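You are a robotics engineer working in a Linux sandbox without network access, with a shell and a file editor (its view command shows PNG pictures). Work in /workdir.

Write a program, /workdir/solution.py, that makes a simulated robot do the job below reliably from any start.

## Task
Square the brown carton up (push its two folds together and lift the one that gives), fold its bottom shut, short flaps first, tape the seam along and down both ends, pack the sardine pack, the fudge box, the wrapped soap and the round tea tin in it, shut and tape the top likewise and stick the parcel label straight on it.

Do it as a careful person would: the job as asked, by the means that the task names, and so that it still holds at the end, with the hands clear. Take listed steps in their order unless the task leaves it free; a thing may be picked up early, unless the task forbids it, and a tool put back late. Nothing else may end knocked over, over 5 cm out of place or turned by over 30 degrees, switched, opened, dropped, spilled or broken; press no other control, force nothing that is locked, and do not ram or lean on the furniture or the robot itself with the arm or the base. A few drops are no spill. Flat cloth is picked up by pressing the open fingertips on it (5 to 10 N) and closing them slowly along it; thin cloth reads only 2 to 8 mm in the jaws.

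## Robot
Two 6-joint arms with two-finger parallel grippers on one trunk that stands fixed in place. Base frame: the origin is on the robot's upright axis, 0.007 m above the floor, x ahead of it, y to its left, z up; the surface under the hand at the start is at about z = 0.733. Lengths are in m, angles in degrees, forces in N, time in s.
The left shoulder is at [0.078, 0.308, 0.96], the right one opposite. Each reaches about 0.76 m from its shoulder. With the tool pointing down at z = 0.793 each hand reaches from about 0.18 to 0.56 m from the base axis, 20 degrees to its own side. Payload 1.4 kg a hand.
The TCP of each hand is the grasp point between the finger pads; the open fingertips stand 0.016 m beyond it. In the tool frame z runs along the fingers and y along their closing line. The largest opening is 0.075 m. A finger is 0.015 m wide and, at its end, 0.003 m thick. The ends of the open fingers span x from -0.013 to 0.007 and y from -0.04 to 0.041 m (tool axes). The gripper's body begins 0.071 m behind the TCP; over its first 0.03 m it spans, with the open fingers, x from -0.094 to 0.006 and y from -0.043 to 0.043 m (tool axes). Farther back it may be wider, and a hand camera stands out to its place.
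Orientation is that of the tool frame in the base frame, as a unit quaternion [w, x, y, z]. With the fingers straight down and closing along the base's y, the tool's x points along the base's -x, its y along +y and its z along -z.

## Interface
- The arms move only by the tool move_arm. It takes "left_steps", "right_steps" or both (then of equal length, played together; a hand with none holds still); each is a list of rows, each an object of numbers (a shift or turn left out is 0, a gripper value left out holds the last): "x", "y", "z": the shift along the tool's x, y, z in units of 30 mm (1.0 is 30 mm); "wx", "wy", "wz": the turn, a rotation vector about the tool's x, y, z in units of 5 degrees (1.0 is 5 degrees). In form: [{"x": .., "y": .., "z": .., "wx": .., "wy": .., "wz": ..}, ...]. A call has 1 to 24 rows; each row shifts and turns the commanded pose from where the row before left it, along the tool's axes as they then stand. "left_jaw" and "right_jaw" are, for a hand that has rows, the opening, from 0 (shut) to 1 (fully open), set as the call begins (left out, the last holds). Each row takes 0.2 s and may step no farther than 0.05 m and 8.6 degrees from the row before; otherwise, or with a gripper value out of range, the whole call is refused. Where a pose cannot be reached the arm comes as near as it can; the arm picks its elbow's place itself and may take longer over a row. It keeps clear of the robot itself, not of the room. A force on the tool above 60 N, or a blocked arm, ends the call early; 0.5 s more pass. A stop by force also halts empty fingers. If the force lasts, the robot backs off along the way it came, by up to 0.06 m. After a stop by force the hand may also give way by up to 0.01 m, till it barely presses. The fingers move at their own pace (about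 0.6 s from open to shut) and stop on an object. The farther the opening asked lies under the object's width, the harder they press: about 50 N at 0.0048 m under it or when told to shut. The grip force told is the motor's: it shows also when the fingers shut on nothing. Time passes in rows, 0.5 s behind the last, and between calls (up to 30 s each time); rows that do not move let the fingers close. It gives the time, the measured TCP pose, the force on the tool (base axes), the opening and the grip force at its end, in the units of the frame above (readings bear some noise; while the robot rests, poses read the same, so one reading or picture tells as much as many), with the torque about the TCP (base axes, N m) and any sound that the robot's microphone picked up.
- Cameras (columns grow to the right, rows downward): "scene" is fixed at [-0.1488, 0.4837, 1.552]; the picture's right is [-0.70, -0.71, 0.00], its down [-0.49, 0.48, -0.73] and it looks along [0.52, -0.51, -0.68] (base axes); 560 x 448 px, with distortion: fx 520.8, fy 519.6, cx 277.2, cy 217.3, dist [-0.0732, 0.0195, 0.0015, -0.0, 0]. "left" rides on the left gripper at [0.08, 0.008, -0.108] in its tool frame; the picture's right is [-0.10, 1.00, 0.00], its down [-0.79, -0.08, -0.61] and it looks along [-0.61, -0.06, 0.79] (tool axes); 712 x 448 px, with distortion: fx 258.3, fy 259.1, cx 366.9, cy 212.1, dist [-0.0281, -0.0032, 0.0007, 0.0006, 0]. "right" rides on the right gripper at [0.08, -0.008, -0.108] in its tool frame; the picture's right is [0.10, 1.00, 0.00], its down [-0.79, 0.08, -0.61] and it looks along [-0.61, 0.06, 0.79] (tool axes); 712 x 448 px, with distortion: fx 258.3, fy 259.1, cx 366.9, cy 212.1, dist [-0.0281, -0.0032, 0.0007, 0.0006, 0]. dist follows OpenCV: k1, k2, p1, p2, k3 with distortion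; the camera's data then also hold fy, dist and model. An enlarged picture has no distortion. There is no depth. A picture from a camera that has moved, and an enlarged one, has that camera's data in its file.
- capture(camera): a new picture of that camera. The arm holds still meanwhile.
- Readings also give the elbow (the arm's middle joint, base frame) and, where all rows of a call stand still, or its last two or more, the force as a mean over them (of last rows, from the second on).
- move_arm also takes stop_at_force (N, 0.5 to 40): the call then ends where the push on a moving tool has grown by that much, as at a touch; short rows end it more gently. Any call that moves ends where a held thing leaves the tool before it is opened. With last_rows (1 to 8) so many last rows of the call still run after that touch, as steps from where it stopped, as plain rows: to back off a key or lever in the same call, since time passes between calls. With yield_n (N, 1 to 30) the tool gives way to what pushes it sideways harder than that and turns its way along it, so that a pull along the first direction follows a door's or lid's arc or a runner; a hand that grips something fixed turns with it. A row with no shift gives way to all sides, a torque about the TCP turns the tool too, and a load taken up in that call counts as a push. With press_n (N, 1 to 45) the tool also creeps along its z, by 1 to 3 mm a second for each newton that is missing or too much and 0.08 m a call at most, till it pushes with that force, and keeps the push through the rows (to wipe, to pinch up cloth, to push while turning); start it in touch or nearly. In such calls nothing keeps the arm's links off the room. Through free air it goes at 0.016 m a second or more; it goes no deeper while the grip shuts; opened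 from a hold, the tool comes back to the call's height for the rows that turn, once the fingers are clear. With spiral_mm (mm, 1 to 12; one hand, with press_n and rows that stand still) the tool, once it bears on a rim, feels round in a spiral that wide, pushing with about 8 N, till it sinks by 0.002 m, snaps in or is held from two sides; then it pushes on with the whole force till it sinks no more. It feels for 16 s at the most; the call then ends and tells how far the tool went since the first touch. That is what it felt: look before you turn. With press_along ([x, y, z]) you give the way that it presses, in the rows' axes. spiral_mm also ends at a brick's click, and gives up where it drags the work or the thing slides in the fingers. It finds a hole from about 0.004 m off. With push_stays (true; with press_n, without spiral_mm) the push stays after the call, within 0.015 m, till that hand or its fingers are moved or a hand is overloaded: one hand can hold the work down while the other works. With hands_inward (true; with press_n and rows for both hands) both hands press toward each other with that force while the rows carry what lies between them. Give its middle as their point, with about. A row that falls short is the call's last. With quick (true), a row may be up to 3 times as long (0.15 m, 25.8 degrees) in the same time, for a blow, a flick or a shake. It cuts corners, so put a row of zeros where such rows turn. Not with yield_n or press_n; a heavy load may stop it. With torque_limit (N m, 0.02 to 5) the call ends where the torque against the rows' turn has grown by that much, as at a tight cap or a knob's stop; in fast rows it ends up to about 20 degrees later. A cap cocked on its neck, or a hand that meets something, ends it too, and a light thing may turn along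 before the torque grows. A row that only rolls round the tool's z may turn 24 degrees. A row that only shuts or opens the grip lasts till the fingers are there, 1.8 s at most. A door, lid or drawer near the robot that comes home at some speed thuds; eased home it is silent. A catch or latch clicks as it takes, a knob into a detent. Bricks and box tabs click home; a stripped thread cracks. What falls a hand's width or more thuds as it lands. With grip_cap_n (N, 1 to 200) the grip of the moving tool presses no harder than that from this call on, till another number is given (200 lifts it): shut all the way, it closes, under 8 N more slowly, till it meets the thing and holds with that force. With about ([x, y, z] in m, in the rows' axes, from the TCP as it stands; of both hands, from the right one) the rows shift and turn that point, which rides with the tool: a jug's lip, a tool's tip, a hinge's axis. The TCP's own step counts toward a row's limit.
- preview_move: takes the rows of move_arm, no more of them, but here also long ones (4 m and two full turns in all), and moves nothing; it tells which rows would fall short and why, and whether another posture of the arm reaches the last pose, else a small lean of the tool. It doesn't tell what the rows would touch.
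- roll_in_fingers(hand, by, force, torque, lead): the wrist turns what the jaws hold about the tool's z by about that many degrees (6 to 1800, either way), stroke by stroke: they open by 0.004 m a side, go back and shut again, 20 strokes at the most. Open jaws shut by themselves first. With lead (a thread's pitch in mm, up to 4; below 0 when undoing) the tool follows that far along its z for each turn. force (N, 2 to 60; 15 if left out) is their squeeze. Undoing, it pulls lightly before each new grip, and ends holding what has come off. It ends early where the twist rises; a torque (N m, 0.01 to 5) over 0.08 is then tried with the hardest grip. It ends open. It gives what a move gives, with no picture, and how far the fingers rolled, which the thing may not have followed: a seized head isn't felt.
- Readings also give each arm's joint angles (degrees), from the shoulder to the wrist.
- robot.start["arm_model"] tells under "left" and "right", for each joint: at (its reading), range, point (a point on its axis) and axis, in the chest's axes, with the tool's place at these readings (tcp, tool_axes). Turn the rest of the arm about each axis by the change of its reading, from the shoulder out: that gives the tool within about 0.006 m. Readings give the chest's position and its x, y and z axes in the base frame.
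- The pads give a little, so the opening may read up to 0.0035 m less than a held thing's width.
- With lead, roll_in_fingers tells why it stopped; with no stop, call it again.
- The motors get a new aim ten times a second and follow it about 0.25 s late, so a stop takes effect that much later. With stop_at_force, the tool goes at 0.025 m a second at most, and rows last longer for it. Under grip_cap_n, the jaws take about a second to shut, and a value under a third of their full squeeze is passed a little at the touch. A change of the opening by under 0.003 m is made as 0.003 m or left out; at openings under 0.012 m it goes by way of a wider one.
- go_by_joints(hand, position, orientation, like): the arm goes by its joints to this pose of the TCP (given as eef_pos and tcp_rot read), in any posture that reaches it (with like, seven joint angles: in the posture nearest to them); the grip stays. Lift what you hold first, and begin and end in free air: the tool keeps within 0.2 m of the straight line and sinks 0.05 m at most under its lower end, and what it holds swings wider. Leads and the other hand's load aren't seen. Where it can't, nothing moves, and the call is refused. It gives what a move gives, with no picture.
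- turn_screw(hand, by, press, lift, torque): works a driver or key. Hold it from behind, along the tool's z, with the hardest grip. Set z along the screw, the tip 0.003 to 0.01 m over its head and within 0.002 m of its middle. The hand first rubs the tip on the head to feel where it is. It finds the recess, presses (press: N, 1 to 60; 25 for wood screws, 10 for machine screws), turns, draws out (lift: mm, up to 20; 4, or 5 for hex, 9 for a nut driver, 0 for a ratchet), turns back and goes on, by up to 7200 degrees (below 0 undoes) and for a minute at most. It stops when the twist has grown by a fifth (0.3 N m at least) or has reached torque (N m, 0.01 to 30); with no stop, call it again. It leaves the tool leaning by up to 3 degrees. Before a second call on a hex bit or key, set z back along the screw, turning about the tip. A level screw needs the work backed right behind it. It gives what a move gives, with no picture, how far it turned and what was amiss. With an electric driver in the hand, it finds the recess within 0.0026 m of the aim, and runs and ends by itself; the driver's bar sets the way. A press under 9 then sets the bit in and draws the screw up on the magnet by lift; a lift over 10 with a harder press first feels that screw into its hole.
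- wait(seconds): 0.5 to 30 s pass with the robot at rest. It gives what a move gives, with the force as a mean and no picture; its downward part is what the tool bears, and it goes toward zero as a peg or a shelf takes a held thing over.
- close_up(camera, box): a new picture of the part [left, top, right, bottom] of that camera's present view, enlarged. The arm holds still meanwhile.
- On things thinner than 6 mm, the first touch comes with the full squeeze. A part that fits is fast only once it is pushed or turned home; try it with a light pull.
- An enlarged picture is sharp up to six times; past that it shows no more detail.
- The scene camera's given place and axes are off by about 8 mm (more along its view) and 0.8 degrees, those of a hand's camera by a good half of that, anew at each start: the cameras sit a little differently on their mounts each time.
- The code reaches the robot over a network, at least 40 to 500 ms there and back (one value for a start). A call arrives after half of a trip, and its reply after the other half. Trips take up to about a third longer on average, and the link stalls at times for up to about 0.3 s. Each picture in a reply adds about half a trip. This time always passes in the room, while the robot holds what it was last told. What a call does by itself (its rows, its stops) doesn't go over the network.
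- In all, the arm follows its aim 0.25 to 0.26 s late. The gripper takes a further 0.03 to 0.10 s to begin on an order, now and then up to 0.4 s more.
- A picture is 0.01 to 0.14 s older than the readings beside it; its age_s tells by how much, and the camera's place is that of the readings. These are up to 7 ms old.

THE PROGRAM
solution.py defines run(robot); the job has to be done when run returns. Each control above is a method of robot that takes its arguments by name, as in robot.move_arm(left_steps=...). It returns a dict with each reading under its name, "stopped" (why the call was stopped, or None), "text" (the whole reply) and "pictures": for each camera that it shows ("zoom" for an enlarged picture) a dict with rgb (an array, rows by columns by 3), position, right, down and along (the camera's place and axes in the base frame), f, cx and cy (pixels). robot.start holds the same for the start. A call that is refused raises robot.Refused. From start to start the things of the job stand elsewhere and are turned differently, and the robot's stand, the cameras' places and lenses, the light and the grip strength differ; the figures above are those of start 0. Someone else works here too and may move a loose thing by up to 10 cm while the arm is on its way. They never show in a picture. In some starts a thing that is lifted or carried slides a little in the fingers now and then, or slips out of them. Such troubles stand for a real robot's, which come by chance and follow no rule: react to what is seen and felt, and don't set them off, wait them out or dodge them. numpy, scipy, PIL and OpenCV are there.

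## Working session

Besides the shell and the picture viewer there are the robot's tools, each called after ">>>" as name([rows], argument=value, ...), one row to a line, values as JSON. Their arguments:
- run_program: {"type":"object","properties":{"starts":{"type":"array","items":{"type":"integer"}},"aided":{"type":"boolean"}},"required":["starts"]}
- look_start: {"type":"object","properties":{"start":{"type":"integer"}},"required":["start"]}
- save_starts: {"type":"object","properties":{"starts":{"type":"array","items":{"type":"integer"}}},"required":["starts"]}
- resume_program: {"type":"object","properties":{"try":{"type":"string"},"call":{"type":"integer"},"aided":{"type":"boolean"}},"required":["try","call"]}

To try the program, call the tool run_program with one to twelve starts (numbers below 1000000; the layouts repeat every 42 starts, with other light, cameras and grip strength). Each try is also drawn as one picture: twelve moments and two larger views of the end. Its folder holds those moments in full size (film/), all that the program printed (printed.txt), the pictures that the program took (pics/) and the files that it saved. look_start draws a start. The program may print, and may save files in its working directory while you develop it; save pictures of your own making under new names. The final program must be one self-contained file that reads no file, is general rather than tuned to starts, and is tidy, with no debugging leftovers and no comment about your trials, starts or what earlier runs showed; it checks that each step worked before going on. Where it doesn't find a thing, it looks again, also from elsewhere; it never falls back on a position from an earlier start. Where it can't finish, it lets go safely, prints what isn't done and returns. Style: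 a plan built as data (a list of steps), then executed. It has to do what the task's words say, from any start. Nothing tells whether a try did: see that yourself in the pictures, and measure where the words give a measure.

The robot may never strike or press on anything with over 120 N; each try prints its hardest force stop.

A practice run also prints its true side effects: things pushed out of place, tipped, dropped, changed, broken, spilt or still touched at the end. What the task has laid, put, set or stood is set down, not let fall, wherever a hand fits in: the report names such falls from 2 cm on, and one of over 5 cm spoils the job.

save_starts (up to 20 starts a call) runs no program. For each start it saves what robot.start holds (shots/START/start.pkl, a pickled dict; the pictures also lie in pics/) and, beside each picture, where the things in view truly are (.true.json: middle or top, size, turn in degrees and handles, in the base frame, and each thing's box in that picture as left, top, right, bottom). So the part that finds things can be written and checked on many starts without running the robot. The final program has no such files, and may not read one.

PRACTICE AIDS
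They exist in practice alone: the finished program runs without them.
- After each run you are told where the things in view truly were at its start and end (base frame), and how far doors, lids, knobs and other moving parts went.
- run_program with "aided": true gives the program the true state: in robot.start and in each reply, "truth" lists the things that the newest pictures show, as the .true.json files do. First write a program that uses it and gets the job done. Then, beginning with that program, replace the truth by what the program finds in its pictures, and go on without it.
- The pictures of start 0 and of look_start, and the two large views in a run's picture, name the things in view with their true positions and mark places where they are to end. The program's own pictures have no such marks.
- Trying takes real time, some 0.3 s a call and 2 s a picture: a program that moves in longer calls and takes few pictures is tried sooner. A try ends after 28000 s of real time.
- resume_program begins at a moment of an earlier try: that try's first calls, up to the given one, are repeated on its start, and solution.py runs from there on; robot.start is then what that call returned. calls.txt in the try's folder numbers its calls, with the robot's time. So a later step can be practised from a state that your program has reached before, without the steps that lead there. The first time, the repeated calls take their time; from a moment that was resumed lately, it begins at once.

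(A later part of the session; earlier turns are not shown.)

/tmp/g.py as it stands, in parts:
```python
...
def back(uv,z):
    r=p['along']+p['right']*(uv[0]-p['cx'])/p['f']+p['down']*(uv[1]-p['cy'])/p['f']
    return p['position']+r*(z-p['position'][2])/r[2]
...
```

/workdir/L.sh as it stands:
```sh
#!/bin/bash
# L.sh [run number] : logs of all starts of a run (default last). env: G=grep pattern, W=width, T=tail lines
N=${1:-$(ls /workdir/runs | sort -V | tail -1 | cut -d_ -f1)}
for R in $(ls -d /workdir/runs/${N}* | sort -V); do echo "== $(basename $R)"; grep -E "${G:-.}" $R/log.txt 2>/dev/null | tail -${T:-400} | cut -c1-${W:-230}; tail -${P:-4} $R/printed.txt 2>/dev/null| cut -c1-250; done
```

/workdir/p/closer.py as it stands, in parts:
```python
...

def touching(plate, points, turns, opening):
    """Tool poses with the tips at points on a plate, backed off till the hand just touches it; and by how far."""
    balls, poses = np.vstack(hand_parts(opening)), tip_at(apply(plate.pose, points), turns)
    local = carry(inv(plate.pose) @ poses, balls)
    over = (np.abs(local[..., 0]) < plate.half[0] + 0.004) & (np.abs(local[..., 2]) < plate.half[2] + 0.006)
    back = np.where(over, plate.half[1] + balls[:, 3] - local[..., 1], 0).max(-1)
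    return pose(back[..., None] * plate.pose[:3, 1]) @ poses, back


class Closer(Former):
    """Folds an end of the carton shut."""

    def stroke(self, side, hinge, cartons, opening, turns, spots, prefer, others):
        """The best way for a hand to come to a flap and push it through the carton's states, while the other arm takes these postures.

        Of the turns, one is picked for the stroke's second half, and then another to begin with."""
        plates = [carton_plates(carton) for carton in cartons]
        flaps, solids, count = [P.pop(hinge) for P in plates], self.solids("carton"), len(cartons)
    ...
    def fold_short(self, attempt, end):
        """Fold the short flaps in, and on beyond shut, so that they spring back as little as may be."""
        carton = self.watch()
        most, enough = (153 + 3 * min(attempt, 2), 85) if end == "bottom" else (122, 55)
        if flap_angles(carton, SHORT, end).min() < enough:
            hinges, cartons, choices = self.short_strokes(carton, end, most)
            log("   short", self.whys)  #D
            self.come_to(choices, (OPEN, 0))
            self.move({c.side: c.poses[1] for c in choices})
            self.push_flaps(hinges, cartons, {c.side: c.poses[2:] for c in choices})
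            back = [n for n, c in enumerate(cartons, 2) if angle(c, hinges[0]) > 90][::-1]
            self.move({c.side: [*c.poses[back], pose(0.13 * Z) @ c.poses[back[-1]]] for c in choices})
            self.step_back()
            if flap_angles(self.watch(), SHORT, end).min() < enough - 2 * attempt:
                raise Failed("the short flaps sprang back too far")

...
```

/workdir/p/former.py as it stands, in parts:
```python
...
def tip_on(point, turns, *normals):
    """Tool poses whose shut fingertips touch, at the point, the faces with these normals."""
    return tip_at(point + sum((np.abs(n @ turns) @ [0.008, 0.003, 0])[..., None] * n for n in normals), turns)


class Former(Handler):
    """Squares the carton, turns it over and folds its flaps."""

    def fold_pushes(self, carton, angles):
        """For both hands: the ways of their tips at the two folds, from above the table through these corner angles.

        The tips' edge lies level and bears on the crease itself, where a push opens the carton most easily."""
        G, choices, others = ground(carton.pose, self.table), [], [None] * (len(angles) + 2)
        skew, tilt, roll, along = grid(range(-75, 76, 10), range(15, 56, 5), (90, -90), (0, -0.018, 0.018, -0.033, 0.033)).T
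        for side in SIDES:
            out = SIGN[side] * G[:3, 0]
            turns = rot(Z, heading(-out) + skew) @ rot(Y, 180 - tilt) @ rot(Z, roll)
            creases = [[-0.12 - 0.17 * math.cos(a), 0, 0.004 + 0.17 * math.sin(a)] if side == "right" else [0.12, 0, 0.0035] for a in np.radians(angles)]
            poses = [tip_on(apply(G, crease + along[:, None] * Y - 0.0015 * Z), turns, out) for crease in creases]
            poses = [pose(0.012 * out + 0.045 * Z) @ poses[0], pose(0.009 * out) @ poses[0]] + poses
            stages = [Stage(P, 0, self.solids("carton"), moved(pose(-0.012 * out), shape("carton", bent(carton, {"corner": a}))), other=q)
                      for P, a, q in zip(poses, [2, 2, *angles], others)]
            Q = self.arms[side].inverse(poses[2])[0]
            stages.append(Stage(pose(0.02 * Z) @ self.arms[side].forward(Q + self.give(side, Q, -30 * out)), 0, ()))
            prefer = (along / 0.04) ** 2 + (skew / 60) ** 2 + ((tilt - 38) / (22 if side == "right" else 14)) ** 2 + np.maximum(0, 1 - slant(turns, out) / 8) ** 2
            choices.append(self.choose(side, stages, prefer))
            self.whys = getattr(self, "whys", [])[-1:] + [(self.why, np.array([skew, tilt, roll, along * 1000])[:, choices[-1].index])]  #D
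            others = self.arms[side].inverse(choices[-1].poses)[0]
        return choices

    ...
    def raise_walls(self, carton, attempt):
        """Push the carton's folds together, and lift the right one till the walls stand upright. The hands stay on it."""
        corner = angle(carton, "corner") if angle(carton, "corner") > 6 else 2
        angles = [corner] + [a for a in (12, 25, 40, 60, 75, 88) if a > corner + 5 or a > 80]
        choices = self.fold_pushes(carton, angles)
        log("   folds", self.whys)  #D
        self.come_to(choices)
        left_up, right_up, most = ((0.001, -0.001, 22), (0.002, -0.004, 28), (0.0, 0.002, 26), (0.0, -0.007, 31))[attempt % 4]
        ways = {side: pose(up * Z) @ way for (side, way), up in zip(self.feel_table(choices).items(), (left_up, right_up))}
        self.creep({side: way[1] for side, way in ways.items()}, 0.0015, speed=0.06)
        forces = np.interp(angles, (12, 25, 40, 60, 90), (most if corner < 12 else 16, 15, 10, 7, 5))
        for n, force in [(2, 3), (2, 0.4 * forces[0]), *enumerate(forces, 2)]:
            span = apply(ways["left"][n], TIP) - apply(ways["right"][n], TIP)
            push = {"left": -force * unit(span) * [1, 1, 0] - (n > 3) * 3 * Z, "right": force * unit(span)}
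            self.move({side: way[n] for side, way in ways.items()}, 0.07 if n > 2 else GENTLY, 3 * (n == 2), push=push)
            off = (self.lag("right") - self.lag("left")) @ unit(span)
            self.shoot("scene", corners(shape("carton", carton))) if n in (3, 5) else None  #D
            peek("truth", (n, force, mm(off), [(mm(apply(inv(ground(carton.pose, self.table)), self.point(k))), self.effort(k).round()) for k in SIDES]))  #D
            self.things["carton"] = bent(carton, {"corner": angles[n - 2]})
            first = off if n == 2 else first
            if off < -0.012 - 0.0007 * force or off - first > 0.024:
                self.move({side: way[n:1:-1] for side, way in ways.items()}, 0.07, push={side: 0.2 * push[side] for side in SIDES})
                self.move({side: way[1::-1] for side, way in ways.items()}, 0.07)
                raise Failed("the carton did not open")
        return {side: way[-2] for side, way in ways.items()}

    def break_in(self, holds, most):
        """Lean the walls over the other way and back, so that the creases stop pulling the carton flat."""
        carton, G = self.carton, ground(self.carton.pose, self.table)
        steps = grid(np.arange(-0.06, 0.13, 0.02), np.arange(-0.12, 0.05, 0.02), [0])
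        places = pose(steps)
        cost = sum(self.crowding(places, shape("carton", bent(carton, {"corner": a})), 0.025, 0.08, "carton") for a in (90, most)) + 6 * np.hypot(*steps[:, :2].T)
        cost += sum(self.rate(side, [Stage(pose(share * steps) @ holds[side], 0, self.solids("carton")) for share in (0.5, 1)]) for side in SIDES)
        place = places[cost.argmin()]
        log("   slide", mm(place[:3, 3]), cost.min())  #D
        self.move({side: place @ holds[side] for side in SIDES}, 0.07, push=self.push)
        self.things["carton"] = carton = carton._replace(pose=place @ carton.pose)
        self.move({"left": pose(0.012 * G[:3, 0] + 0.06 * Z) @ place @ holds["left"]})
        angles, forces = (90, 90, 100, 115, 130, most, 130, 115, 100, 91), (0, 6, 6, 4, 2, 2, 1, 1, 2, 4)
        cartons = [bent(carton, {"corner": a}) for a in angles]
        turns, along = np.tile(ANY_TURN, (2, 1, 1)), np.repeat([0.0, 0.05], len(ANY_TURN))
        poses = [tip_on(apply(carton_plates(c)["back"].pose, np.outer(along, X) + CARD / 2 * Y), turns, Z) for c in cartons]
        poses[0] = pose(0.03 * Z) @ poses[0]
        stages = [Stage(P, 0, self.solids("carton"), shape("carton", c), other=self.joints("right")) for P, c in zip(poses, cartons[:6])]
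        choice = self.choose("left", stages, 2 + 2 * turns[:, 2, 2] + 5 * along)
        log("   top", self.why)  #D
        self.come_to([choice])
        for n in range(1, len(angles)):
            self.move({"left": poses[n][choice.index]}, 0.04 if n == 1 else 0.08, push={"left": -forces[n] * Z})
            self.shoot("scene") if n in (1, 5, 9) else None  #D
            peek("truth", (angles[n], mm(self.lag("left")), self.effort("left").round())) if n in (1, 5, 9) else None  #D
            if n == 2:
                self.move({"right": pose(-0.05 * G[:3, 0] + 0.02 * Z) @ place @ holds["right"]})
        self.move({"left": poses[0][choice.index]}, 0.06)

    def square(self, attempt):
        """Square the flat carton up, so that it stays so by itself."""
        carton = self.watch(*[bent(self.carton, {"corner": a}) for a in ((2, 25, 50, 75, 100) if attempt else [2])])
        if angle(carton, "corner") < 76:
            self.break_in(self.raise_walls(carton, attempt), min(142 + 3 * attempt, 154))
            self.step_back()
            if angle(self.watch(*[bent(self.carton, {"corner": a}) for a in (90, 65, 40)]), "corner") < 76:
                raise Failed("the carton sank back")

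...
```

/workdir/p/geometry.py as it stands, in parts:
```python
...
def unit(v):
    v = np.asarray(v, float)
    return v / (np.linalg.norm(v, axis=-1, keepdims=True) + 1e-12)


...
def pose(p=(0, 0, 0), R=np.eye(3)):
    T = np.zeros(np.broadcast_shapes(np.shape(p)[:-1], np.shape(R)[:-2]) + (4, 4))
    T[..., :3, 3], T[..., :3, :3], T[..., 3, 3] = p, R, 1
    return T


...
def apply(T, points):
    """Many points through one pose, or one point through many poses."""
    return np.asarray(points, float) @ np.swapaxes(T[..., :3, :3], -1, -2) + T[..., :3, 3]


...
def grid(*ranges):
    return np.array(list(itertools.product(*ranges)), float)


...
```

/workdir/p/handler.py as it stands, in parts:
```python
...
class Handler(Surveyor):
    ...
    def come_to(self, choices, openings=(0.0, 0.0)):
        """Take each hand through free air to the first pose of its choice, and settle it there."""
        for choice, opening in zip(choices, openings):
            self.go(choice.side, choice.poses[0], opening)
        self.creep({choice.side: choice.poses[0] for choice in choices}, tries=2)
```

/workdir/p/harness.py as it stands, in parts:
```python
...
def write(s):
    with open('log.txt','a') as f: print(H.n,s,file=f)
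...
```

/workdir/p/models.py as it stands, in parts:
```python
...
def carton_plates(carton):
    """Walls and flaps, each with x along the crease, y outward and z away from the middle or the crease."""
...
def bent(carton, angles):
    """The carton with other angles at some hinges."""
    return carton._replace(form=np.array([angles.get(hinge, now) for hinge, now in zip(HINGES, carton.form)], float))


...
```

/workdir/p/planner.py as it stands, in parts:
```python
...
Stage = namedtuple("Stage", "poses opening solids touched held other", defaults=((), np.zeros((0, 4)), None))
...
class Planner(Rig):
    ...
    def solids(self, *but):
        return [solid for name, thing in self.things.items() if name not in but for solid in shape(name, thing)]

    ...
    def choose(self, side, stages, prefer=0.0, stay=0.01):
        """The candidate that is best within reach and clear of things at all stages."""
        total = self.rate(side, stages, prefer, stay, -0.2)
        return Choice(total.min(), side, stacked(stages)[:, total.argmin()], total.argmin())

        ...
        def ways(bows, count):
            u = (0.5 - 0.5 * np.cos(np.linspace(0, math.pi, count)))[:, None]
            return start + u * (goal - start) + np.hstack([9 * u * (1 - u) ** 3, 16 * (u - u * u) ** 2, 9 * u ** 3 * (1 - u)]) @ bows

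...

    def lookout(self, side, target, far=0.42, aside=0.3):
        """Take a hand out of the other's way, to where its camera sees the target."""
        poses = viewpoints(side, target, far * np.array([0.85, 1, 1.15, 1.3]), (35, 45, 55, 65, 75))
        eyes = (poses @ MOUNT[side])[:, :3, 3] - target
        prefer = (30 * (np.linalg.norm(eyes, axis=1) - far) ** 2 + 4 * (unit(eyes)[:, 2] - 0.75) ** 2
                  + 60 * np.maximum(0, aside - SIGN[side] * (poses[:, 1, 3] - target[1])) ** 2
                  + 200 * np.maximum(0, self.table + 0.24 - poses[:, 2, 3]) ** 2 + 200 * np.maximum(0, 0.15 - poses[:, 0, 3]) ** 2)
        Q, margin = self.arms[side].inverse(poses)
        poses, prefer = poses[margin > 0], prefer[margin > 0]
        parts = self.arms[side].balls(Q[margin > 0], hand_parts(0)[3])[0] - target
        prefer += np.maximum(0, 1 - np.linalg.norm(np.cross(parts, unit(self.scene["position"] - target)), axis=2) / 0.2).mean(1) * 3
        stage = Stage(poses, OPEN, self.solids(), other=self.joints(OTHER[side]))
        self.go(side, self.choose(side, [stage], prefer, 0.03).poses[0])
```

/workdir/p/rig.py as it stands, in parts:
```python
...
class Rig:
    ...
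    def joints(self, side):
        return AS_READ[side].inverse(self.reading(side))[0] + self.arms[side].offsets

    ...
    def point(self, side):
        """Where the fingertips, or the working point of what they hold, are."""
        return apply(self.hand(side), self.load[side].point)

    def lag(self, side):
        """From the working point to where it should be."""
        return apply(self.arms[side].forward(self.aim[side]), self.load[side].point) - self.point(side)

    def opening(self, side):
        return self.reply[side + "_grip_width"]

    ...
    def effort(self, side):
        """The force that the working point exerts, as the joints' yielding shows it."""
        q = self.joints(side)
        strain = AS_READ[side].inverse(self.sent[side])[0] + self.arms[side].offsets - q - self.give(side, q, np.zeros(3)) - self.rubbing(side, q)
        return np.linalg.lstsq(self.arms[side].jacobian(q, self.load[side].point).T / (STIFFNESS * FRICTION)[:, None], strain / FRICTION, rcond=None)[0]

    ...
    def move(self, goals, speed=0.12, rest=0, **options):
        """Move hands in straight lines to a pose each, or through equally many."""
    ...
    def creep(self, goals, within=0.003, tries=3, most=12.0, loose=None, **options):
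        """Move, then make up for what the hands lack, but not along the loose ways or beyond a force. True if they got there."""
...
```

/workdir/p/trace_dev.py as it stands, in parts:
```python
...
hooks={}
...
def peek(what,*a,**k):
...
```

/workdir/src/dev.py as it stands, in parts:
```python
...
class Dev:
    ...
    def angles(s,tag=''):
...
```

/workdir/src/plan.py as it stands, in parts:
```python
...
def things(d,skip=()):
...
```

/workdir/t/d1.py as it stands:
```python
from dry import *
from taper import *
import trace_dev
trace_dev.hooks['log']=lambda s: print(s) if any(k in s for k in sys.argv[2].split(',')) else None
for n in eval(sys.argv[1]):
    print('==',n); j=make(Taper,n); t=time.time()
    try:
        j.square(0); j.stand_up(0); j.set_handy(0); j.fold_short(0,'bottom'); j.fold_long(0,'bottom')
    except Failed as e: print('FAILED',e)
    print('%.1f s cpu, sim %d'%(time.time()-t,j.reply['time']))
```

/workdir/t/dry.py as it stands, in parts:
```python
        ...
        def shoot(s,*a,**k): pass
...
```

```bash
cd /workdir && W=260 T=28 ./L.sh 052; ls runs/052_start9/pics | tail -20
```

```text
== 052_start9
46 trim [-2 8 2 23 -2 -68 -3 3 -5 -6 -3 -3 -0 2 0 -1 -11 -1 1 -0 -0 37 1 -13 -4 4 1 1 -2 -0 -0 -1 0 3 -3 0 8 7 -13 13 2 8] table 741 chi [3 3 0 0 4 9 2 2 4 5 2 4 5 1 3 3 1 1 2 1 0 1] 22
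46   seen feeder 0.71/0.71 1397 [579 167 75] 34 ERR [-1 -0 1] 0.1 []
46   seen tape gun 0.54/0.54 1539 [699 -500 28] 28 ERR [-1 4 0] 0.7 []
46   seen sardine pack 0.71/0.71 977 [344 224 14] -174 ERR [1 2 2] -0 [-0.03]
46   seen fudge box 0.45/0.60 443 [321 345 18] 25 ERR [1 4 -0] -0.7 [0.01]
46   seen wrapped soap 0.72/0.72 631 [438 257 15] 90 ERR [-0 1 1] -1.1 [-0.01]
46   seen tea tin 0.54/0.68 324 [520 311 20] 164 ERR [1 3 1] -0 [-0.1]
46 STEP 1 calibrate | sim 78 wall 82 cpu 20
46 friction ([0.473 0.891 1.05 1.24 1.46 1.21] [0.501 0.887 1.01 1.16 1.23 1.16])
49   seen carton 0.82/0.82 496 [441 -24 89] yaw 82 roll 90 pitch 0 c 2 top [-1 -1 8 -0] bot [-1 -0 4 -1] ERR [-0 -1 1] -0.1 [-0 -1 -1 8 -0 -1 -0 4 -1]
49    folds (((left 1.06 margin 30 lack [0 0.3 0.3 0.3 0.3 0.3 0.3 0.3 0.3 0] q [-10 33 29 2 -31 -45]) [35 40 -90 18]) ((right 0.05 margin 21 lack [0 0 0 0 0 0 0 0 0 0] q [-23 39 13 47 39 -13]) [-5 40 90 0]))
55    table felt (([3 -4 3] [0 -0 -2]) ([1 3 3] [-0 0 -2]))
59     (2 3 -6 (([124 18 2] [-1 -2 1]) ([-290 5 5] [0 2 1]))) TRUE [442 -24 88] yaw 82 roll 90 pitch 0 c 2 top [0 0 -0 0] bot [0 0 -0 0]
60     (2 8.8 -9 (([122 18 3] [-1 -7 1]) ([-289 2 6] [1 8 1]))) TRUE [443 -24 88] yaw 82 roll 90 pitch 0 c 2 top [0 0 -0 0] bot [0 0 -0 0]
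61     (2 22 -17 (([118 17 5] [-3 -18 2]) ([-285 5 8] [2 20 1]))) TRUE [443 -24 87] yaw 82 roll 90 pitch 0 c 3 top [0 0 -0 0] bot [0 0 -0 0]
63     (3 22 -15 (([119 18 4] [-3 -19 1]) ([-281 5 40] [2 20 -0]))) TRUE [443 -24 88] yaw 82 roll 90 pitch 0 c 14 top [0 0 -0 0] bot [0 0 -0 0]
64     (4 15 -10 (([121 19 2] [-2 -13 -2]) ([-272 4 74] [2 13 -1]))) TRUE [443 -24 88] yaw 82 roll 90 pitch 0 c 26 top [0 0 -0 0] bot [0 0 -0 0]
66     (5 10 -7 (([123 19 2] [-1 -8 -2]) ([-249 4 112] [1 8 -1]))) TRUE [442 -24 88] yaw 82 roll 90 pitch 0 c 41 top [0 0 -0 0] bot [0 0 -0 0]
67     (6 7 -4 (([125 19 1] [-1 -6 -2]) ([-203 3 151] [1 5 -1]))) TRUE [443 -24 88] yaw 82 roll 90 pitch 0 c 62 top [0 0 -0 0] bot [0 0 -0 0]
68     (7 6 -5 (([126 19 0] [-1 -5 -2]) ([-159 3 168] [0 3 -2]))) TRUE [442 -24 88] yaw 82 roll 90 pitch 0 c 78 top [0 0 -0 0] bot [0 0 -0 0]
69     (8 5.13 -5 (([126 19 0] [-0 -4 -2]) ([-120 4 173] [-0 1 -1]))) TRUE [442 -24 88] yaw 82 roll 90 pitch 0 c 91 top [0 0 -0 0] bot [0 0 -0 0]
69    slide [-40 -120 0] 0.803
71    top (left 0.28 margin 17 lack [0 0 0 0 0 0] q [-46 43 -34 56 -10 -90])
75     (90 [11 -20 34] [0 -0 -1]) TRUE [398 -143 87] yaw 87 roll 90 pitch 0 c 25 top [0 0 -0 0] bot [0 0 -0 0]
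81     (142 [9 -6 17] [-0 1 2]) TRUE [398 -143 87] yaw 87 roll 90 pitch 0 c 25 top [0 0 -0 0] bot [0 0 -0 0]
86     (91 [9 -14 26] [-0 1 1]) TRUE [398 -143 87] yaw 87 roll 90 pitch 0 c 25 top [0 0 -0 0] bot [0 0 -0 0]
92   seen carton 0.80/0.80 414 [397 -145 90] yaw 87 roll 90 pitch 1 c 26 top [1 0 6 0] bot [0 -0 4 5] ERR [-1 -2 3] -0 [1 1 0 6 0 0 -0 4 5]
92 FAILED the carton sank back
== 052_start11
44 trim [-5 4 4 45 23 5 -4 1 -0 -3 0 3 -1 3 -1 -2 -8 -3 1 4 -6 -30 -21 28 -1 -1 5 -4 0 1 0 -2 2 4 -8 1 2 13 7 6 -4 5] table 732 chi [4 3 1 0 2 3 3 3 1 1 6 4 3 6 2 2 2 2 5 1 0 1] 22
44   seen feeder 0.77/0.77 1074 [600 171 75] 6 ERR [2 -2 1] -0.5 []
44   seen tape gun 0.64/0.64 2027 [715 -560 29] 16 ERR [3 -1 -0] 0.1 []
44   seen sardine pack 0.50/0.56 541 [386 252 15] 140 ERR [4 -3 1] -0.9 [-0.06]
44   seen fudge box 0.74/0.75 1233 [409 129 19] 139 ERR [3 -1 1] 0 [-0.03]
44   seen wrapped soap 0.71/0.71 615 [512 230 15] 94 ERR [3 -2 2] 0.2 [-0.03]
44   seen tea tin 0.55/0.67 700 [315 78 20] 33 ERR [3 0 2] 0 [-0.1]
44 STEP 1 calibrate | sim 77 wall 81 cpu 21
44 friction ([0.298 1.14 0.884 1.12 1.4 1.12] [0.486 0.82 0.851 1.02 1.45 1.1])
47   seen carton 0.86/0.86 506 [501 -100 89] yaw 95 roll 90 pitch 0 c 2 top [-1 -0 6 0] bot [-1 1 4 0] ERR [2 -2 0] -0.2 [-0 -1 -0 6 0 -1 1 4 0]
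47    folds (((left 0.64 margin 43 lack [0 0.3 0.3 0.3 0.3 0.3 0.3 0.3 0.3 0] q [-21 42 11 8 -21 -57]) [25 35 -90 0]) ((right 1.65 margin 31 lack [0 0.2 0 0 0 0 0 0 0 0] q [-27 45 4 21 28 38]) [-65 35 90 18]))
52    table felt (([4 -4 4] [0 -0 -3]) ([4 0 0] [1 0 -4]))
56     (2 3 -3 (([123 -4 2] [0 -3 -0]) ([-298 16 11] [-1 3 1]))) TRUE [500 -98 89] yaw 95 roll 90 pitch 0 c 2 top [0 0 -0 0] bot [0 0 -0 0]
57     (2 8.8 -9 (([120 -4 5] [0 -8 0]) ([-295 18 10] [-1 8 1]))) TRUE [500 -98 89] yaw 95 roll 90 pitch 0 c 2 top [0 0 -0 0] bot [0 0 -0 0]
58     (2 22 -18 (([115 -5 7] [0 -20 1]) ([-290 19 10] [-2 20 1]))) TRUE [500 -98 89] yaw 95 roll 90 pitch 0 c 2 top [0 0 -0 0] bot [0 0 -0 0]
60     (3 22 -17 (([117 -4 6] [1 -20 1]) ([-286 21 41] [-1 21 -1]))) TRUE [499 -98 88] yaw 95 roll 90 pitch 0 c 12 top [0 0 -0 0] bot [0 0 -0 0]
61     (4 15 -13 (([119 -3 3] [0 -14 -2]) ([-274 18 84] [-1 13 -3]))) TRUE [500 -98 88] yaw 95 roll 90 pitch 0 c 28 top [0 0 -0 0] bot [0 0 -0 0]
63     (5 10 -11 (([121 -3 2] [0 -9 -3]) ([-249 17 122] [-1 8 -3]))) TRUE [500 -99 88] yaw 95 roll 90 pitch 0 c 44 top [0 0 -0 0] bot [0 0 -0 0]
64     (6 7 -14 (([123 -3 1] [0 -6 -3]) ([-196 17 161] [-1 3 -3]))) TRUE [499 -99 88] yaw 95 roll 90 pitch 0 c 67 top [0 0 -0 0] bot [0 0 -0 0]
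65     (7 6 -14 (([124 -2 1] [0 -6 -3]) ([-154 19 174] [-1 1 -2]))) TRUE [498 -99 88] yaw 95 roll 90 pitch 0 c 81 top [0 0 -0 0] bot [0 0 -0 0]
66     (8 5.13 -11 (([124 -2 1] [0 -5 -3]) ([-119 21 177] [-1 1 -2]))) TRUE [496 -100 89] yaw 94 roll 90 pitch 0 c 93 top [0 0 -0 0] bot [0 0 -0 0]
66    slide [0 -80 0] 0.481
68    top (left 0.57 margin 20 lack [0 0 0 0 0 0] q [-45 47 -30 30 1 -94])
72     (90 [25 -23 63] [-0 1 0]) TRUE [499 -84 88] yaw 88 roll 90 pitch 0 c 32 top [0 0 0 0] bot [0 0 0 0]
78     (142 [10 -8 19] [0 -0 0]) TRUE [499 -80 88] yaw 88 roll 90 pitch 0 c 31 top [0 0 0 0] bot [0 0 0 0]
83     (91 [15 -16 45] [-0 1 1]) TRUE [499 -80 88] yaw 88 roll 90 pitch 0 c 31 top [0 0 0 0] bot [0 0 0 0]
89   seen carton 0.55/0.55 473 [501 -102 81] yaw 87 roll 90 pitch -2 c 37 top [-1 6 5 118] bot [-0 -1 5 8] ERR [2 -22 -7] -0.6 [6 -1 6 5 118 -0 -1 5 8]
89 FAILED the carton sank back
059_right.json
059_right.png
060_zoom.json
060_zoom.png
077_zoom.json
077_zoom.png
080_zoom.json
080_zoom.png
091_scene.json
091_scene.png
097_scene.json
097_scene.png
102_scene.json
102_scene.png
107_left.json
107_left.png
108_right.json
108_right.png
109_zoom.json
109_zoom.png
```

```bash
cd /workdir && cat tile.py && python3 tile.py v/a.png 3 0.9 runs/052_start9/pics/080_zoom.png runs/052_start9/pics/091_scene.png runs/052_start11/pics/0[78]*_zoom.png 2>&1 | tail -1; ls runs/052_start11/pics | tail -12
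```

```text
import sys
from PIL import Image
def tile(files,out,cols=3,scale=1.0):
    ims=[Image.open(f).convert('RGB') for f in files]
    ims=[i.resize((int(i.width*scale),int(i.height*scale)),Image.LANCZOS) for i in ims]
    w=max(i.width for i in ims);h=max(i.height for i in ims)
    rows=(len(ims)+cols-1)//cols
    W=Image.new('RGB',(w*min(cols,len(ims)),h*rows))
    for k,i in enumerate(ims): W.paste(i,((k%cols)*w,(k//cols)*h))
    W.save(out)
if __name__=='__main__':
    tile(sys.argv[4:],sys.argv[1],int(sys.argv[2]),float(sys.argv[3]))
089_scene.json
089_scene.png
095_scene.json
095_scene.png
100_scene.json
100_scene.png
105_left.json
105_left.png
106_right.json
106_right.png
107_zoom.json
107_zoom.png
```

View /workdir/v/a.png

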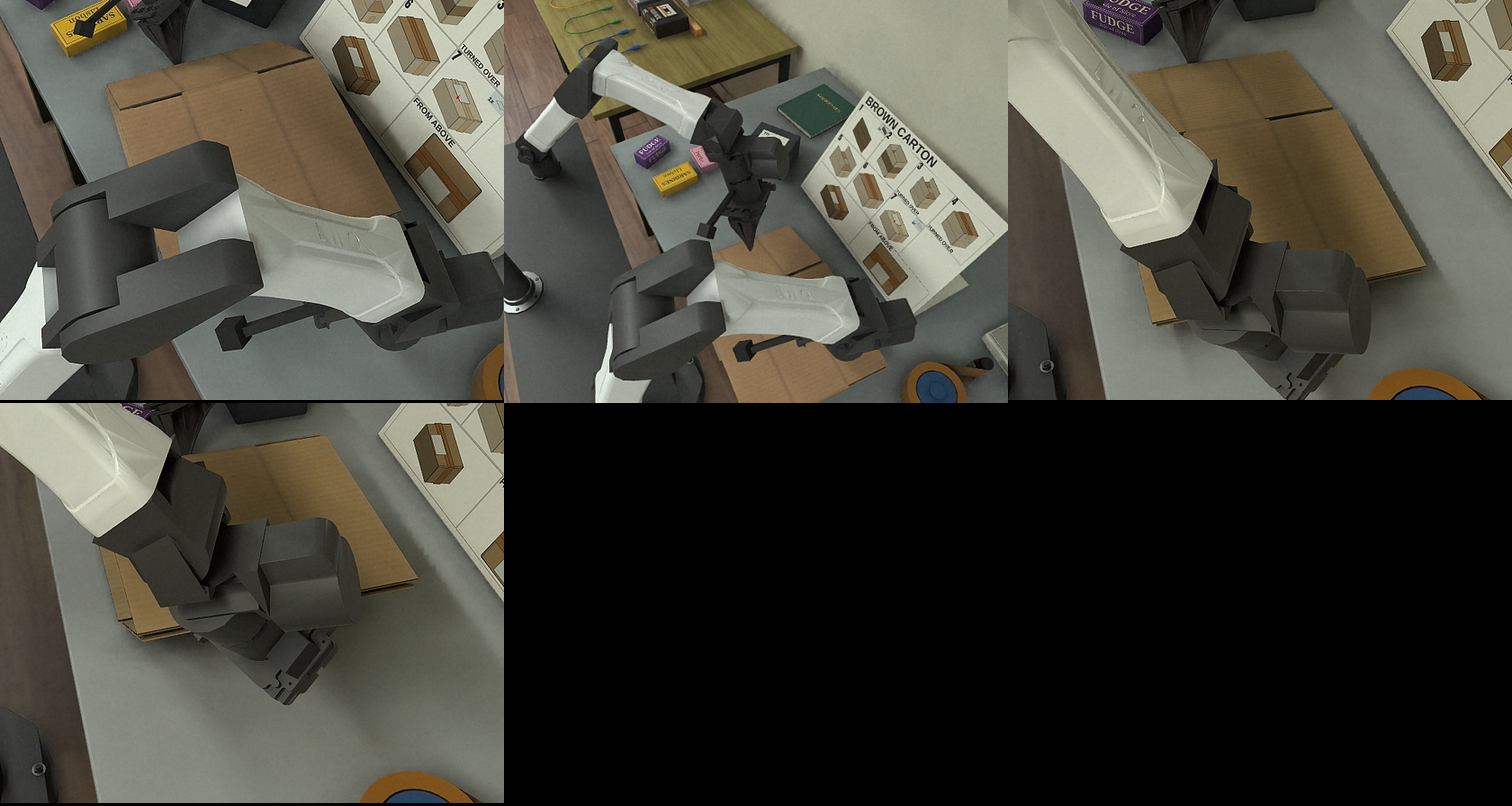

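```bash
cd /workdir && python3 - <<'E'
import re
f=open('p/former.py').read(); c=open('p/closer.py').read()
i=c.index('def touching('); j=c.index('class Closer')
t=c[i:j]; c=c[:i]+c[j:]
f=f.replace('class Former(',t+'class Former(')
f=f.replace('''            poses = [tip_on(apply(G, crease + along[:, None] * Y - 0.0015 * Z), turns, out) for crease in creases]
''','''            poses = [tip_on(apply(G, crease + along[:, None] * Y - 0.0015 * Z), turns, out) for crease in creases]
            for n, a in enumerate(angles):
                if side == "right" and a > 30:
                    wall = carton_plates(bent(carton, {"corner": a}))["right"]
                    spots = (wall.half[0] - np.interp(a, (25, 70), (0, 0.028))) * X + np.outer(along, G[:3, 1] @ wall.pose[:3, :3])
                    poses[n] = touching(wall._replace(half=np.add(wall.half, FLAP * Z)), spots, turns, 0)[0]
''')
f=f.replace('(12, 25, 40, 60, 75, 88) if a > corner + 5 or a > 80]','(12, 25, 40, 60, 75, 90, 102) if a > corner + 5 or a > 80]')
f=f.replace('(most if corner < 12 else 16, 15, 10, 7, 5))','(most if corner < 12 else 16, 12, 5, 2.5, 1.5))')
f=f.replace('''- (n > 3) * 3 * Z, "right"''','''- (n > 3) * 1.5 * Z, "right"''')
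f=f.replace('''        return {side: way[-2] for side, way in ways.items()}
''','''        self.things["carton"] = bent(carton, {"corner": 90})
        return {side: way[-3] for side, way in ways.items()}
''')
f=f.replace('''        steps = grid(np.arange(-0.06, 0.13, 0.02), np.arange(-0.12, 0.05, 0.02), [0])
''','''        steps = np.outer(np.arange(0, 0.13, 0.01), -G[:3, 0])
''')
f=f.replace('''        self.move({side: place @ holds[side] for side in SIDES}, 0.07, push=self.push)
''','''        holds["left"] = pose(0.008 * Z) @ holds["left"]
        self.move({side: [holds[side], place @ holds[side]] for side in SIDES}, 0.06)
''')
f=f.replace('''            if n == 2:
                self.move({"right": pose(-0.05''','''            if self.lag("left")[2] > 0.02:
                break
            if n == 2:
                self.move({"right": pose(-0.05''')
open('p/former.py','w').write(f); open('p/closer.py','w').write(c)
E
python3 - <<'E'
f=open('/workdir/p/former.py').read()
f=f.replace('''        self.move({"left": poses[0][choice.index]}, 0.06)
''','''        self.move({"left": pose(0.01 * Z) @ poses[0][choice.index], "right": away}, 0.06)
''')
f=f.replace('''                self.move({"right": pose(-0.05 * G[:3, 0] + 0.02 * Z) @ place @ holds["right"]})
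''','''                self.move({"right": away})
''')
f=f.replace('''        self.come_to([choice])
        for n in range(1, len(angles)):''','''        self.come_to([choice])
        away = pose(-0.05 * G[:3, 0] + 0.04 * Z) @ place @ holds["right"]
        for n in range(1, len(angles)):''')
f=f.replace('for a in (90, 65, 40)]','for a in (90, 68, 46, 24)]')
open('/workdir/p/former.py','w').write(f)
c=open('/workdir/p/closer.py').read()
c=c.replace('''pose(0.13 * Z) @ c.poses[back[-1]]] for c in choices})''','''self.drawn_back(c.side, c.poses[back[-1]], 0.11)] for c in choices})''')
open('/workdir/p/closer.py','w').write(c)
p=open('/workdir/p/planner.py').read()
p=p.replace('''    def lookout(self''','''    def drawn_back(self, side, start, up):
        """A pose this much higher that the hand can go straight to."""
        steps = np.c_[grid((-0.06, -0.03, 0, 0.03, 0.06), (-0.06, -0.03, 0, 0.03, 0.06)), np.full(25, up)]
        stages = [Stage(pose(share * steps) @ start, self.opening(side), (), self.solids(), self.load[side].balls, self.joints(OTHER[side]))
                  for share in (0.3, 0.6, 1)]
        return self.choose(side, stages, 5 * np.hypot(*steps[:, :2].T)).poses[-1]

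    def lookout(self''')
open('/workdir/p/planner.py','w').write(p)
E
cd t && time python3 d1.py "(9,11,16)" FAIL,slide,stand,short,long,route
```

```text
== 9
   slide [-18 -119 -0] 0.772
   stand 1.69 1.42 left [410 -195] 118
   short ((left 3.97 margin 5 lack [0 0 0 0 0 0 0 0 0 0 0.8] q [-50 16 -16 57 -6 10]) (right 2.33 margin 17 lack [0 0 0 0.5 0.3 0.3 0.1 0.6 0.4 0 0.5] q [-21 15 -8 65 49 -101]))
   long ((back bottom) (front bottom)) 0.341 0.381 None
2.8 s cpu, sim 173
== 11
   slide [6 -60 -0] 0.42
   stand 1.9 1 left [430 -175] 118
   short ((left 3.57 margin 8 lack [0 0 0 0 0 0 0 0 0 0 0.8] q [-46 13 -8 50 -9 13]) (right 2.17 margin 16 lack [0 0 0 0 0 0 0.3 0.6 0.4 0 0.5] q [-10 22 -22 72 27 -101]))
   long ((back bottom) (front bottom)) 0.418 0.342 None
2.4 s cpu, sim 167
== 16
   slide [-32 -51 -0] 2.46
   stand 1.29 0.943 left [410 -195] 118
   short ((left 3.81 margin 6 lack [0 0 0 0 0 0 0 0 0 0 0.8] q [-50 16 -14 56 -6 10]) (right 2.34 margin 17 lack [0 0 0 0.5 0.3 0.3 0.1 0.6 0.4 0 0.5] q [-21 15 -7 64 49 -101]))
   long ((back bottom) (front bottom)) 0.327 0.381 None
2.4 s cpu, sim 174
real	0m8.489s
user	0m8.311s
sys	0m0.160s
```

>>> resume_program(try="052_start9", call=46, aided=true)

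```text
start 9: the program ran to its end; ended at 110 s after 23 calls; force stops 0; side effects: none; picture: runs/053_start9/film.png
truly, at the start (base frame, m): brown carton middle [0.442, -0.023, 0.742], turned -98.0 degrees; sardine pack middle [0.343, 0.222, 0.754], turned -174.0 degrees; brown carton inside top [0.398, -0.016, 0.829], turned -98.0 degrees; fudge box middle [0.32, 0.341, 0.76], turned 26.0 degrees; wrapped soap middle [0.438, 0.256, 0.755], turned -89.0 degrees; round tea tin middle [0.519, 0.308, 0.76], turned -158.0 degrees; parcel label middle [0.58, 0.167, 0.815], turned -56.0 degrees; brown carton front bottom flap middle [0.349, -0.01, 0.742], turned to 0.0 degrees (shut 90.0, open 0.0); brown carton left bottom flap middle [0.358, 0.025, 0.749], turned to 0.0 degrees (shut 90.0, open 0.0); brown carton back bottom flap middle [0.325, -0.178, 0.752], turned to 0.0 degrees (shut 90.0, open 0.0); brown carton right bottom flap middle [0.324, -0.213, 0.745], turned to -0.0 degrees (shut 90.0, open 0.0); brown carton left wall middle [0.447, 0.012, 0.749], turned to 2.0 degrees (shut 90.0, open 0.0); brown carton back wall middle [0.418, -0.191, 0.752], turned to 178.0 degrees (shut 90.0, open 0.0); brown carton right wall middle [0.413, -0.226, 0.745], turned to 2.0 degrees (shut 90.0, open 0.0); label feeder middle [0.601, 0.181, 0.778], turned -56.0 degrees; brown carton front top flap middle [0.535, -0.036, 0.742], turned to 0.0 degrees (shut 90.0, open 0.0)
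truly, at the end (base frame, m): brown carton middle [0.443, -0.02, 0.742], turned -97.0 degrees; sardine pack middle [0.343, 0.222, 0.754], turned -174.0 degrees; brown carton inside top [0.399, -0.015, 0.829], turned -97.0 degrees; fudge box middle [0.32, 0.341, 0.76], turned 26.0 degrees; wrapped soap middle [0.438, 0.256, 0.755], turned -89.0 degrees; round tea tin middle [0.519, 0.308, 0.76], turned -158.0 degrees; parcel label middle [0.58, 0.167, 0.815], turned -56.0 degrees; brown carton left wall middle [0.448, 0.015, 0.754], turned to 5.5 degrees (shut 90.0, open 0.0); brown carton left bottom flap middle [0.358, 0.026, 0.754], turned to 0.0 degrees (shut 90.0, open 0.0); brown carton right wall middle [0.417, -0.224, 0.75], turned to 5.5 degrees (shut 90.0, open 0.0); brown carton right bottom flap middle [0.328, -0.212, 0.75], turned to -0.0 degrees (shut 90.0, open 0.0); brown carton back wall middle [0.422, -0.188, 0.762], turned to 174.5 degrees (shut 90.0, open 0.0); brown carton front bottom flap middle [0.35, -0.008, 0.742], turned to 0.0 degrees (shut 90.0, open 0.0); brown carton left top flap middle [0.537, 0.004, 0.754], turned to 0.0 degrees (shut 90.0, open 0.0); brown carton back bottom flap middle [0.329, -0.176, 0.762], turned to 0.0 degrees (shut 90.0, open 0.0); brown carton back top flap middle [0.515, -0.2, 0.762], turned to 0.0 degrees (shut 90.0, open 0.0)
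truly, parts that move: brown carton front bottom flap turns from 90 (shut) to 0 (open) degrees: 0 at the start, 0 to 0 on the way, 0 at the end; brown carton left bottom flap turns from 90 (shut) to 0 (open) degrees: 0 at the start, 0 to 0 on the way, 0 at the end; brown carton back bottom flap turns from 90 (shut) to 0 (open) degrees: 0 at the start, 0 to 0 on the way, 0 at the end; brown carton right bottom flap turns from 90 (shut) to 0 (open) degrees: -0 at the start, -0 to -0 on the way, -0 at the end; brown carton left wall turns from 90 (shut) to 0 (open) degrees: 2 at the start, 2 to 53.8 on the way, 5.5 at the end; brown carton back wall turns from 90 (shut) to 0 (open) degrees: 178 at the start, 126.2 to 178 on the way, 174.5 at the end; brown carton right wall turns from 90 (shut) to 0 (open) degrees: 2 at the start, 2 to 53.8 on the way, 5.5 at the end; brown carton front top flap turns from 90 (shut) to 0 (open) degrees: 0 at the start, 0 to 0 on the way, 0 at the end
```

```bash
cd /workdir && W=200 T=60 ./L.sh | sed 's/ top \[0 0 -*0 0\] bot \[0 0 -*0 0\]//; s/ roll 90 pitch -*0//' | tail -n +10
```

```text
63     (3 22 -15 (([119 32 4] [-2 -20 1]) ([-281 5 39] [2 19 -1]))) TRUE [442 -23 87] yaw 82 c 13
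64     (4 12 -9 (([122 33 2] [-1 -11 -1]) ([-271 4 75] [1 10 -1]))) TRUE [442 -23 88] yaw 82 c 25
66     (5 5 6 (([124 33 1] [-0 -5 -2]) ([-256 1 101] [1 9 -4]))) TRUE [443 -23 87] yaw 83 c 36
67     (6 2.5 20 (([127 34 -0] [-0 -4 -2]) ([-215 -3 139] [2 10 -9]))) TRUE [444 -20 88] yaw 83 c 54
69 FAILED the carton did not open
```

```bash
cd /workdir && python3 - <<'E'
f=open('p/former.py').read(); c=open('p/closer.py').read()
i=f.index('def touching('); j=f.index('class Former')
t=f[i:j]; f=f[:i]+f[j:]
c=c.replace('class Closer(',t+'class Closer(')
i=f.index('            for n, a in enumerate(angles):\n                if side'); j=f.index('            poses = [pose(0.012 * out')
f=f[:i]+f[j:]
f=f.replace('(12, 25, 40, 60, 75, 90, 102) if','(12, 25, 40, 60, 75, 90) if')
f=f.replace('(most if corner < 12 else 16, 12, 5, 2.5, 1.5))','(most if corner < 12 else 16, 15, 11, 8, 6))')
f=f.replace('''            span = apply(ways["left"][n], TIP) - apply(ways["right"][n], TIP)
            push = {"left": -force * unit(span) * [1, 1, 0] - (n > 3) * 1.5 * Z, "right": force * unit(span)}
''','''            span, a = unit((apply(ways["left"][n], TIP) - apply(ways["right"][n], TIP)) * [1, 1, 0]), math.radians(angles[n - 2])
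            push = {"left": -force * math.cos(a) * span - (n > 3) * Z, "right": force * (math.cos(a) * span - math.sin(a) * Z)}
''').replace('@ unit(span)','@ span')
f=f.replace('''        self.things["carton"] = bent(carton, {"corner": 90})
        return {side: way[-3]''','''        return {side: way[-2]''')
f=f.replace('''place @ holds[side]] for side in SIDES}, 0.06)''','''place @ holds[side]] for side in SIDES}, 0.06, push={"left": -2 * G[:3, 0], "right": self.push["right"]})
        self.shoot("scene")  #D
        peek("truth", [(mm(self.lag(k)), self.effort(k).round()) for k in SIDES])  #D''')
open('p/former.py','w').write(f); open('p/closer.py','w').write(c)
E
cat > l.sh <<'E'
#!/bin/bash
W=${W:-200} /workdir/L.sh $1 | sed 's/ top \[-*0 -*0 -*0 -*0\]//; s/ bot \[-*0 -*0 -*0 -*0\]//; s/ pitch -*0//; s/-0\b\([^.]\)/0\1/g; s/   */ /g'
E
chmod +x l.sh
```

```text
(no output)
```

>>> resume_program(try="052_start9", call=46, aided=true)

```text
start 9: the program ran to its end; ended at 112 s after 23 calls; force stops 0; side effects: none; picture: runs/054_start9/film.png
truly, at the start (base frame, m): brown carton middle [0.442, -0.023, 0.742], turned -98.0 degrees; sardine pack middle [0.343, 0.222, 0.754], turned -174.0 degrees; brown carton inside top [0.398, -0.016, 0.829], turned -98.0 degrees; fudge box middle [0.32, 0.341, 0.76], turned 26.0 degrees; wrapped soap middle [0.438, 0.256, 0.755], turned -89.0 degrees; round tea tin middle [0.519, 0.308, 0.76], turned -158.0 degrees; parcel label middle [0.58, 0.167, 0.815], turned -56.0 degrees; brown carton front bottom flap middle [0.349, -0.01, 0.742], turned to 0.0 degrees (shut 90.0, open 0.0); brown carton left bottom flap middle [0.358, 0.025, 0.749], turned to 0.0 degrees (shut 90.0, open 0.0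); brown carton back bottom flap middle [0.325, -0.178, 0.752], turned to 0.0 degrees (shut 90.0, open 0.0); brown carton right bottom flap middle [0.324, -0.213, 0.745], turned to -0.0 degrees (shut 90.0, open 0.0); brown carton left wall middle [0.447, 0.012, 0.749], turned to 2.0 degrees (shut 90.0, open 0.0); brown carton back wall middle [0.418, -0.191, 0.752], turned to 178.0 degrees (shut 90.0, open 0.0); brown carton right wall middle [0.413, -0.226, 0.745], turned to 2.0 degrees (shut 90.0, open 0.0); label feeder middle [0.601, 0.181, 0.778], turned -56.0 degrees; brown carton front top flap middle [0.535, -0.036, 0.742], turned to 0.0 degrees (shut 90.0, open 0.0)
truly, at the end (base frame, m): brown carton middle [0.441, -0.023, 0.742], turned -97.0 degrees; sardine pack middle [0.343, 0.222, 0.754], turned -174.0 degrees; brown carton inside top [0.397, -0.018, 0.829], turned -97.0 degrees; fudge box middle [0.32, 0.341, 0.76], turned 26.0 degrees; wrapped soap middle [0.438, 0.256, 0.755], turned -89.0 degrees; round tea tin middle [0.519, 0.308, 0.76], turned -158.0 degrees; parcel label middle [0.58, 0.167, 0.815], turned -56.0 degrees; brown carton left wall middle [0.446, 0.016, 0.771], turned to 17.0 degrees (shut 90.0, open 0.0); brown carton right wall middle [0.417, -0.224, 0.767], turned to 17.0 degrees (shut 90.0, open 0.0); brown carton left bottom flap middle [0.356, 0.027, 0.771], turned to 0.0 degrees (shut 90.0, open 0.0); brown carton right bottom flap middle [0.328, -0.213, 0.767], turned to -0.0 degrees (shut 90.0, open 0.0); brown carton back wall middle [0.422, -0.184, 0.796], turned to 163.0 degrees (shut 90.0, open 0.0); brown carton left top flap middle [0.535, 0.005, 0.771], turned to 0.0 degrees (shut 90.0, open 0.0); brown carton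 right top flap middle [0.506, -0.234, 0.767], turned to -0.0 degrees (shut 90.0, open 0.0); brown carton front bottom flap middle [0.348, -0.012, 0.742], turned to 0.0 degrees (shut 90.0, open 0.0); brown carton back bottom flap middle [0.328, -0.173, 0.796], turned to 0.0 degrees (shut 90.0, open 0.0)
truly, parts that move: brown carton front bottom flap turns from 90 (shut) to 0 (open) degrees: 0 at the start, 0 to 0 on the way, 0 at the end; brown carton left bottom flap turns from 90 (shut) to 0 (open) degrees: 0 at the start, 0 to 0 on the way, 0 at the end; brown carton back bottom flap turns from 90 (shut) to 0 (open) degrees: 0 at the start, 0 to 0 on the way, 0 at the end; brown carton right bottom flap turns from 90 (shut) to 0 (open) degrees: -0 at the start, -0 to -0 on the way, -0 at the end; brown carton left wall turns from 90 (shut) to 0 (open) degrees: 2 at the start, 2 to 68.2 on the way, 17 at the end; brown carton back wall turns from 90 (shut) to 0 (open) degrees: 178 at the start, 111.8 to 178 on the way, 163 at the end; brown carton right wall turns from 90 (shut) to 0 (open) degrees: 2 at the start, 2 to 68.2 on the way, 17 at the end; brown carton front top flap turns from 90 (shut) to 0 (open) degrees: 0 at the start, 0 to 0 on the way, 0 at the end
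```

```bash
cd /workdir && ./l.sh | tail -n +10
```

```text
62 (3 22 -14 (([119 14 4] [-3 -20 1]) ([-282 3 33] [2 18 -1]))) TRUE [442 -23 87] yaw 83 roll 90 c 12
63 (4 15 -8 (([121 15 3] [-1 -13 -1]) ([-275 2 66] [1 12 -3]))) TRUE [442 -23 87] yaw 83 roll 90 c 23
65 (5 11 1 (([123 15 2] [0 -9 -1]) ([-258 2 99] [1 8 -3]))) TRUE [442 -23 88] yaw 83 roll 90 c 36
66 (6 8 2 (([125 16 1] [0 -5 -2]) ([-213 7 128] [0 2 0]))) TRUE [440 -23 88] yaw 83 roll 90 c 55
67 (7 7 12 (([126 16 0] [0 -3 -2]) ([-180 6 140] [0 2 0]))) TRUE [440 -24 88] yaw 83 roll 90 c 68
69 FAILED the carton did not open
```

```bash
cd /workdir && python3 - <<'E'
f=open('p/former.py').read()
f=f.replace('''            creases = [[-0.12 - 0.17 * math.cos(a), 0, 0.004 + 0.17 * math.sin(a)] if side == "right" else [0.12, 0, 0.0035] for a in np.radians(angles)]
''','''            creases = [[-0.12, 0, 0.004] - rot(Y, a) @ X * (0.17 if a < 80 else 0.145) if side == "right" else [0.12, 0, 0.0035] for a in angles]
''')
f=f.replace('(12, 25, 40, 60, 75, 90) if','(12, 25, 40, 60, 75, 90, 101, 90) if')
f=f.replace('(12, 25, 40, 60, 90), (most if corner < 12 else 16, 15, 11, 8, 6))','(12, 25, 40, 75, 90), (most if corner < 12 else 16, 15, 10, 3, 0))')
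f=f.replace('''            off = (self.lag("right") - self.lag("left")) @ span
''','''            apart = np.linalg.norm(self.point("left") - self.point("right")) + 0.0007 * np.linalg.norm(self.effort("right")) - 0.008
''').replace('(n, force, mm(off),','(n, force, mm(apart),')
f=f.replace('''            first = off if n == 2 else first
            if off < -0.012 - 0.0007 * force or off - first > 0.024:''','''            if apart > 0.406 if a > 0.6 else apart < abs(0.24 + 0.17 * np.exp(1j * a)) - 0.014:''')
f=f.replace('''        return {side: way[-2]''','''        self.creep({"right": ways["right"][-2]}, 0.005, loose={"right": Z})
        return {side: way[-2]''')
f=f.replace(', push={"left": -2 * G[:3, 0], "right": self.push["right"]})',')')
open('p/former.py','w').write(f)
E
```

```text
(no output)
```

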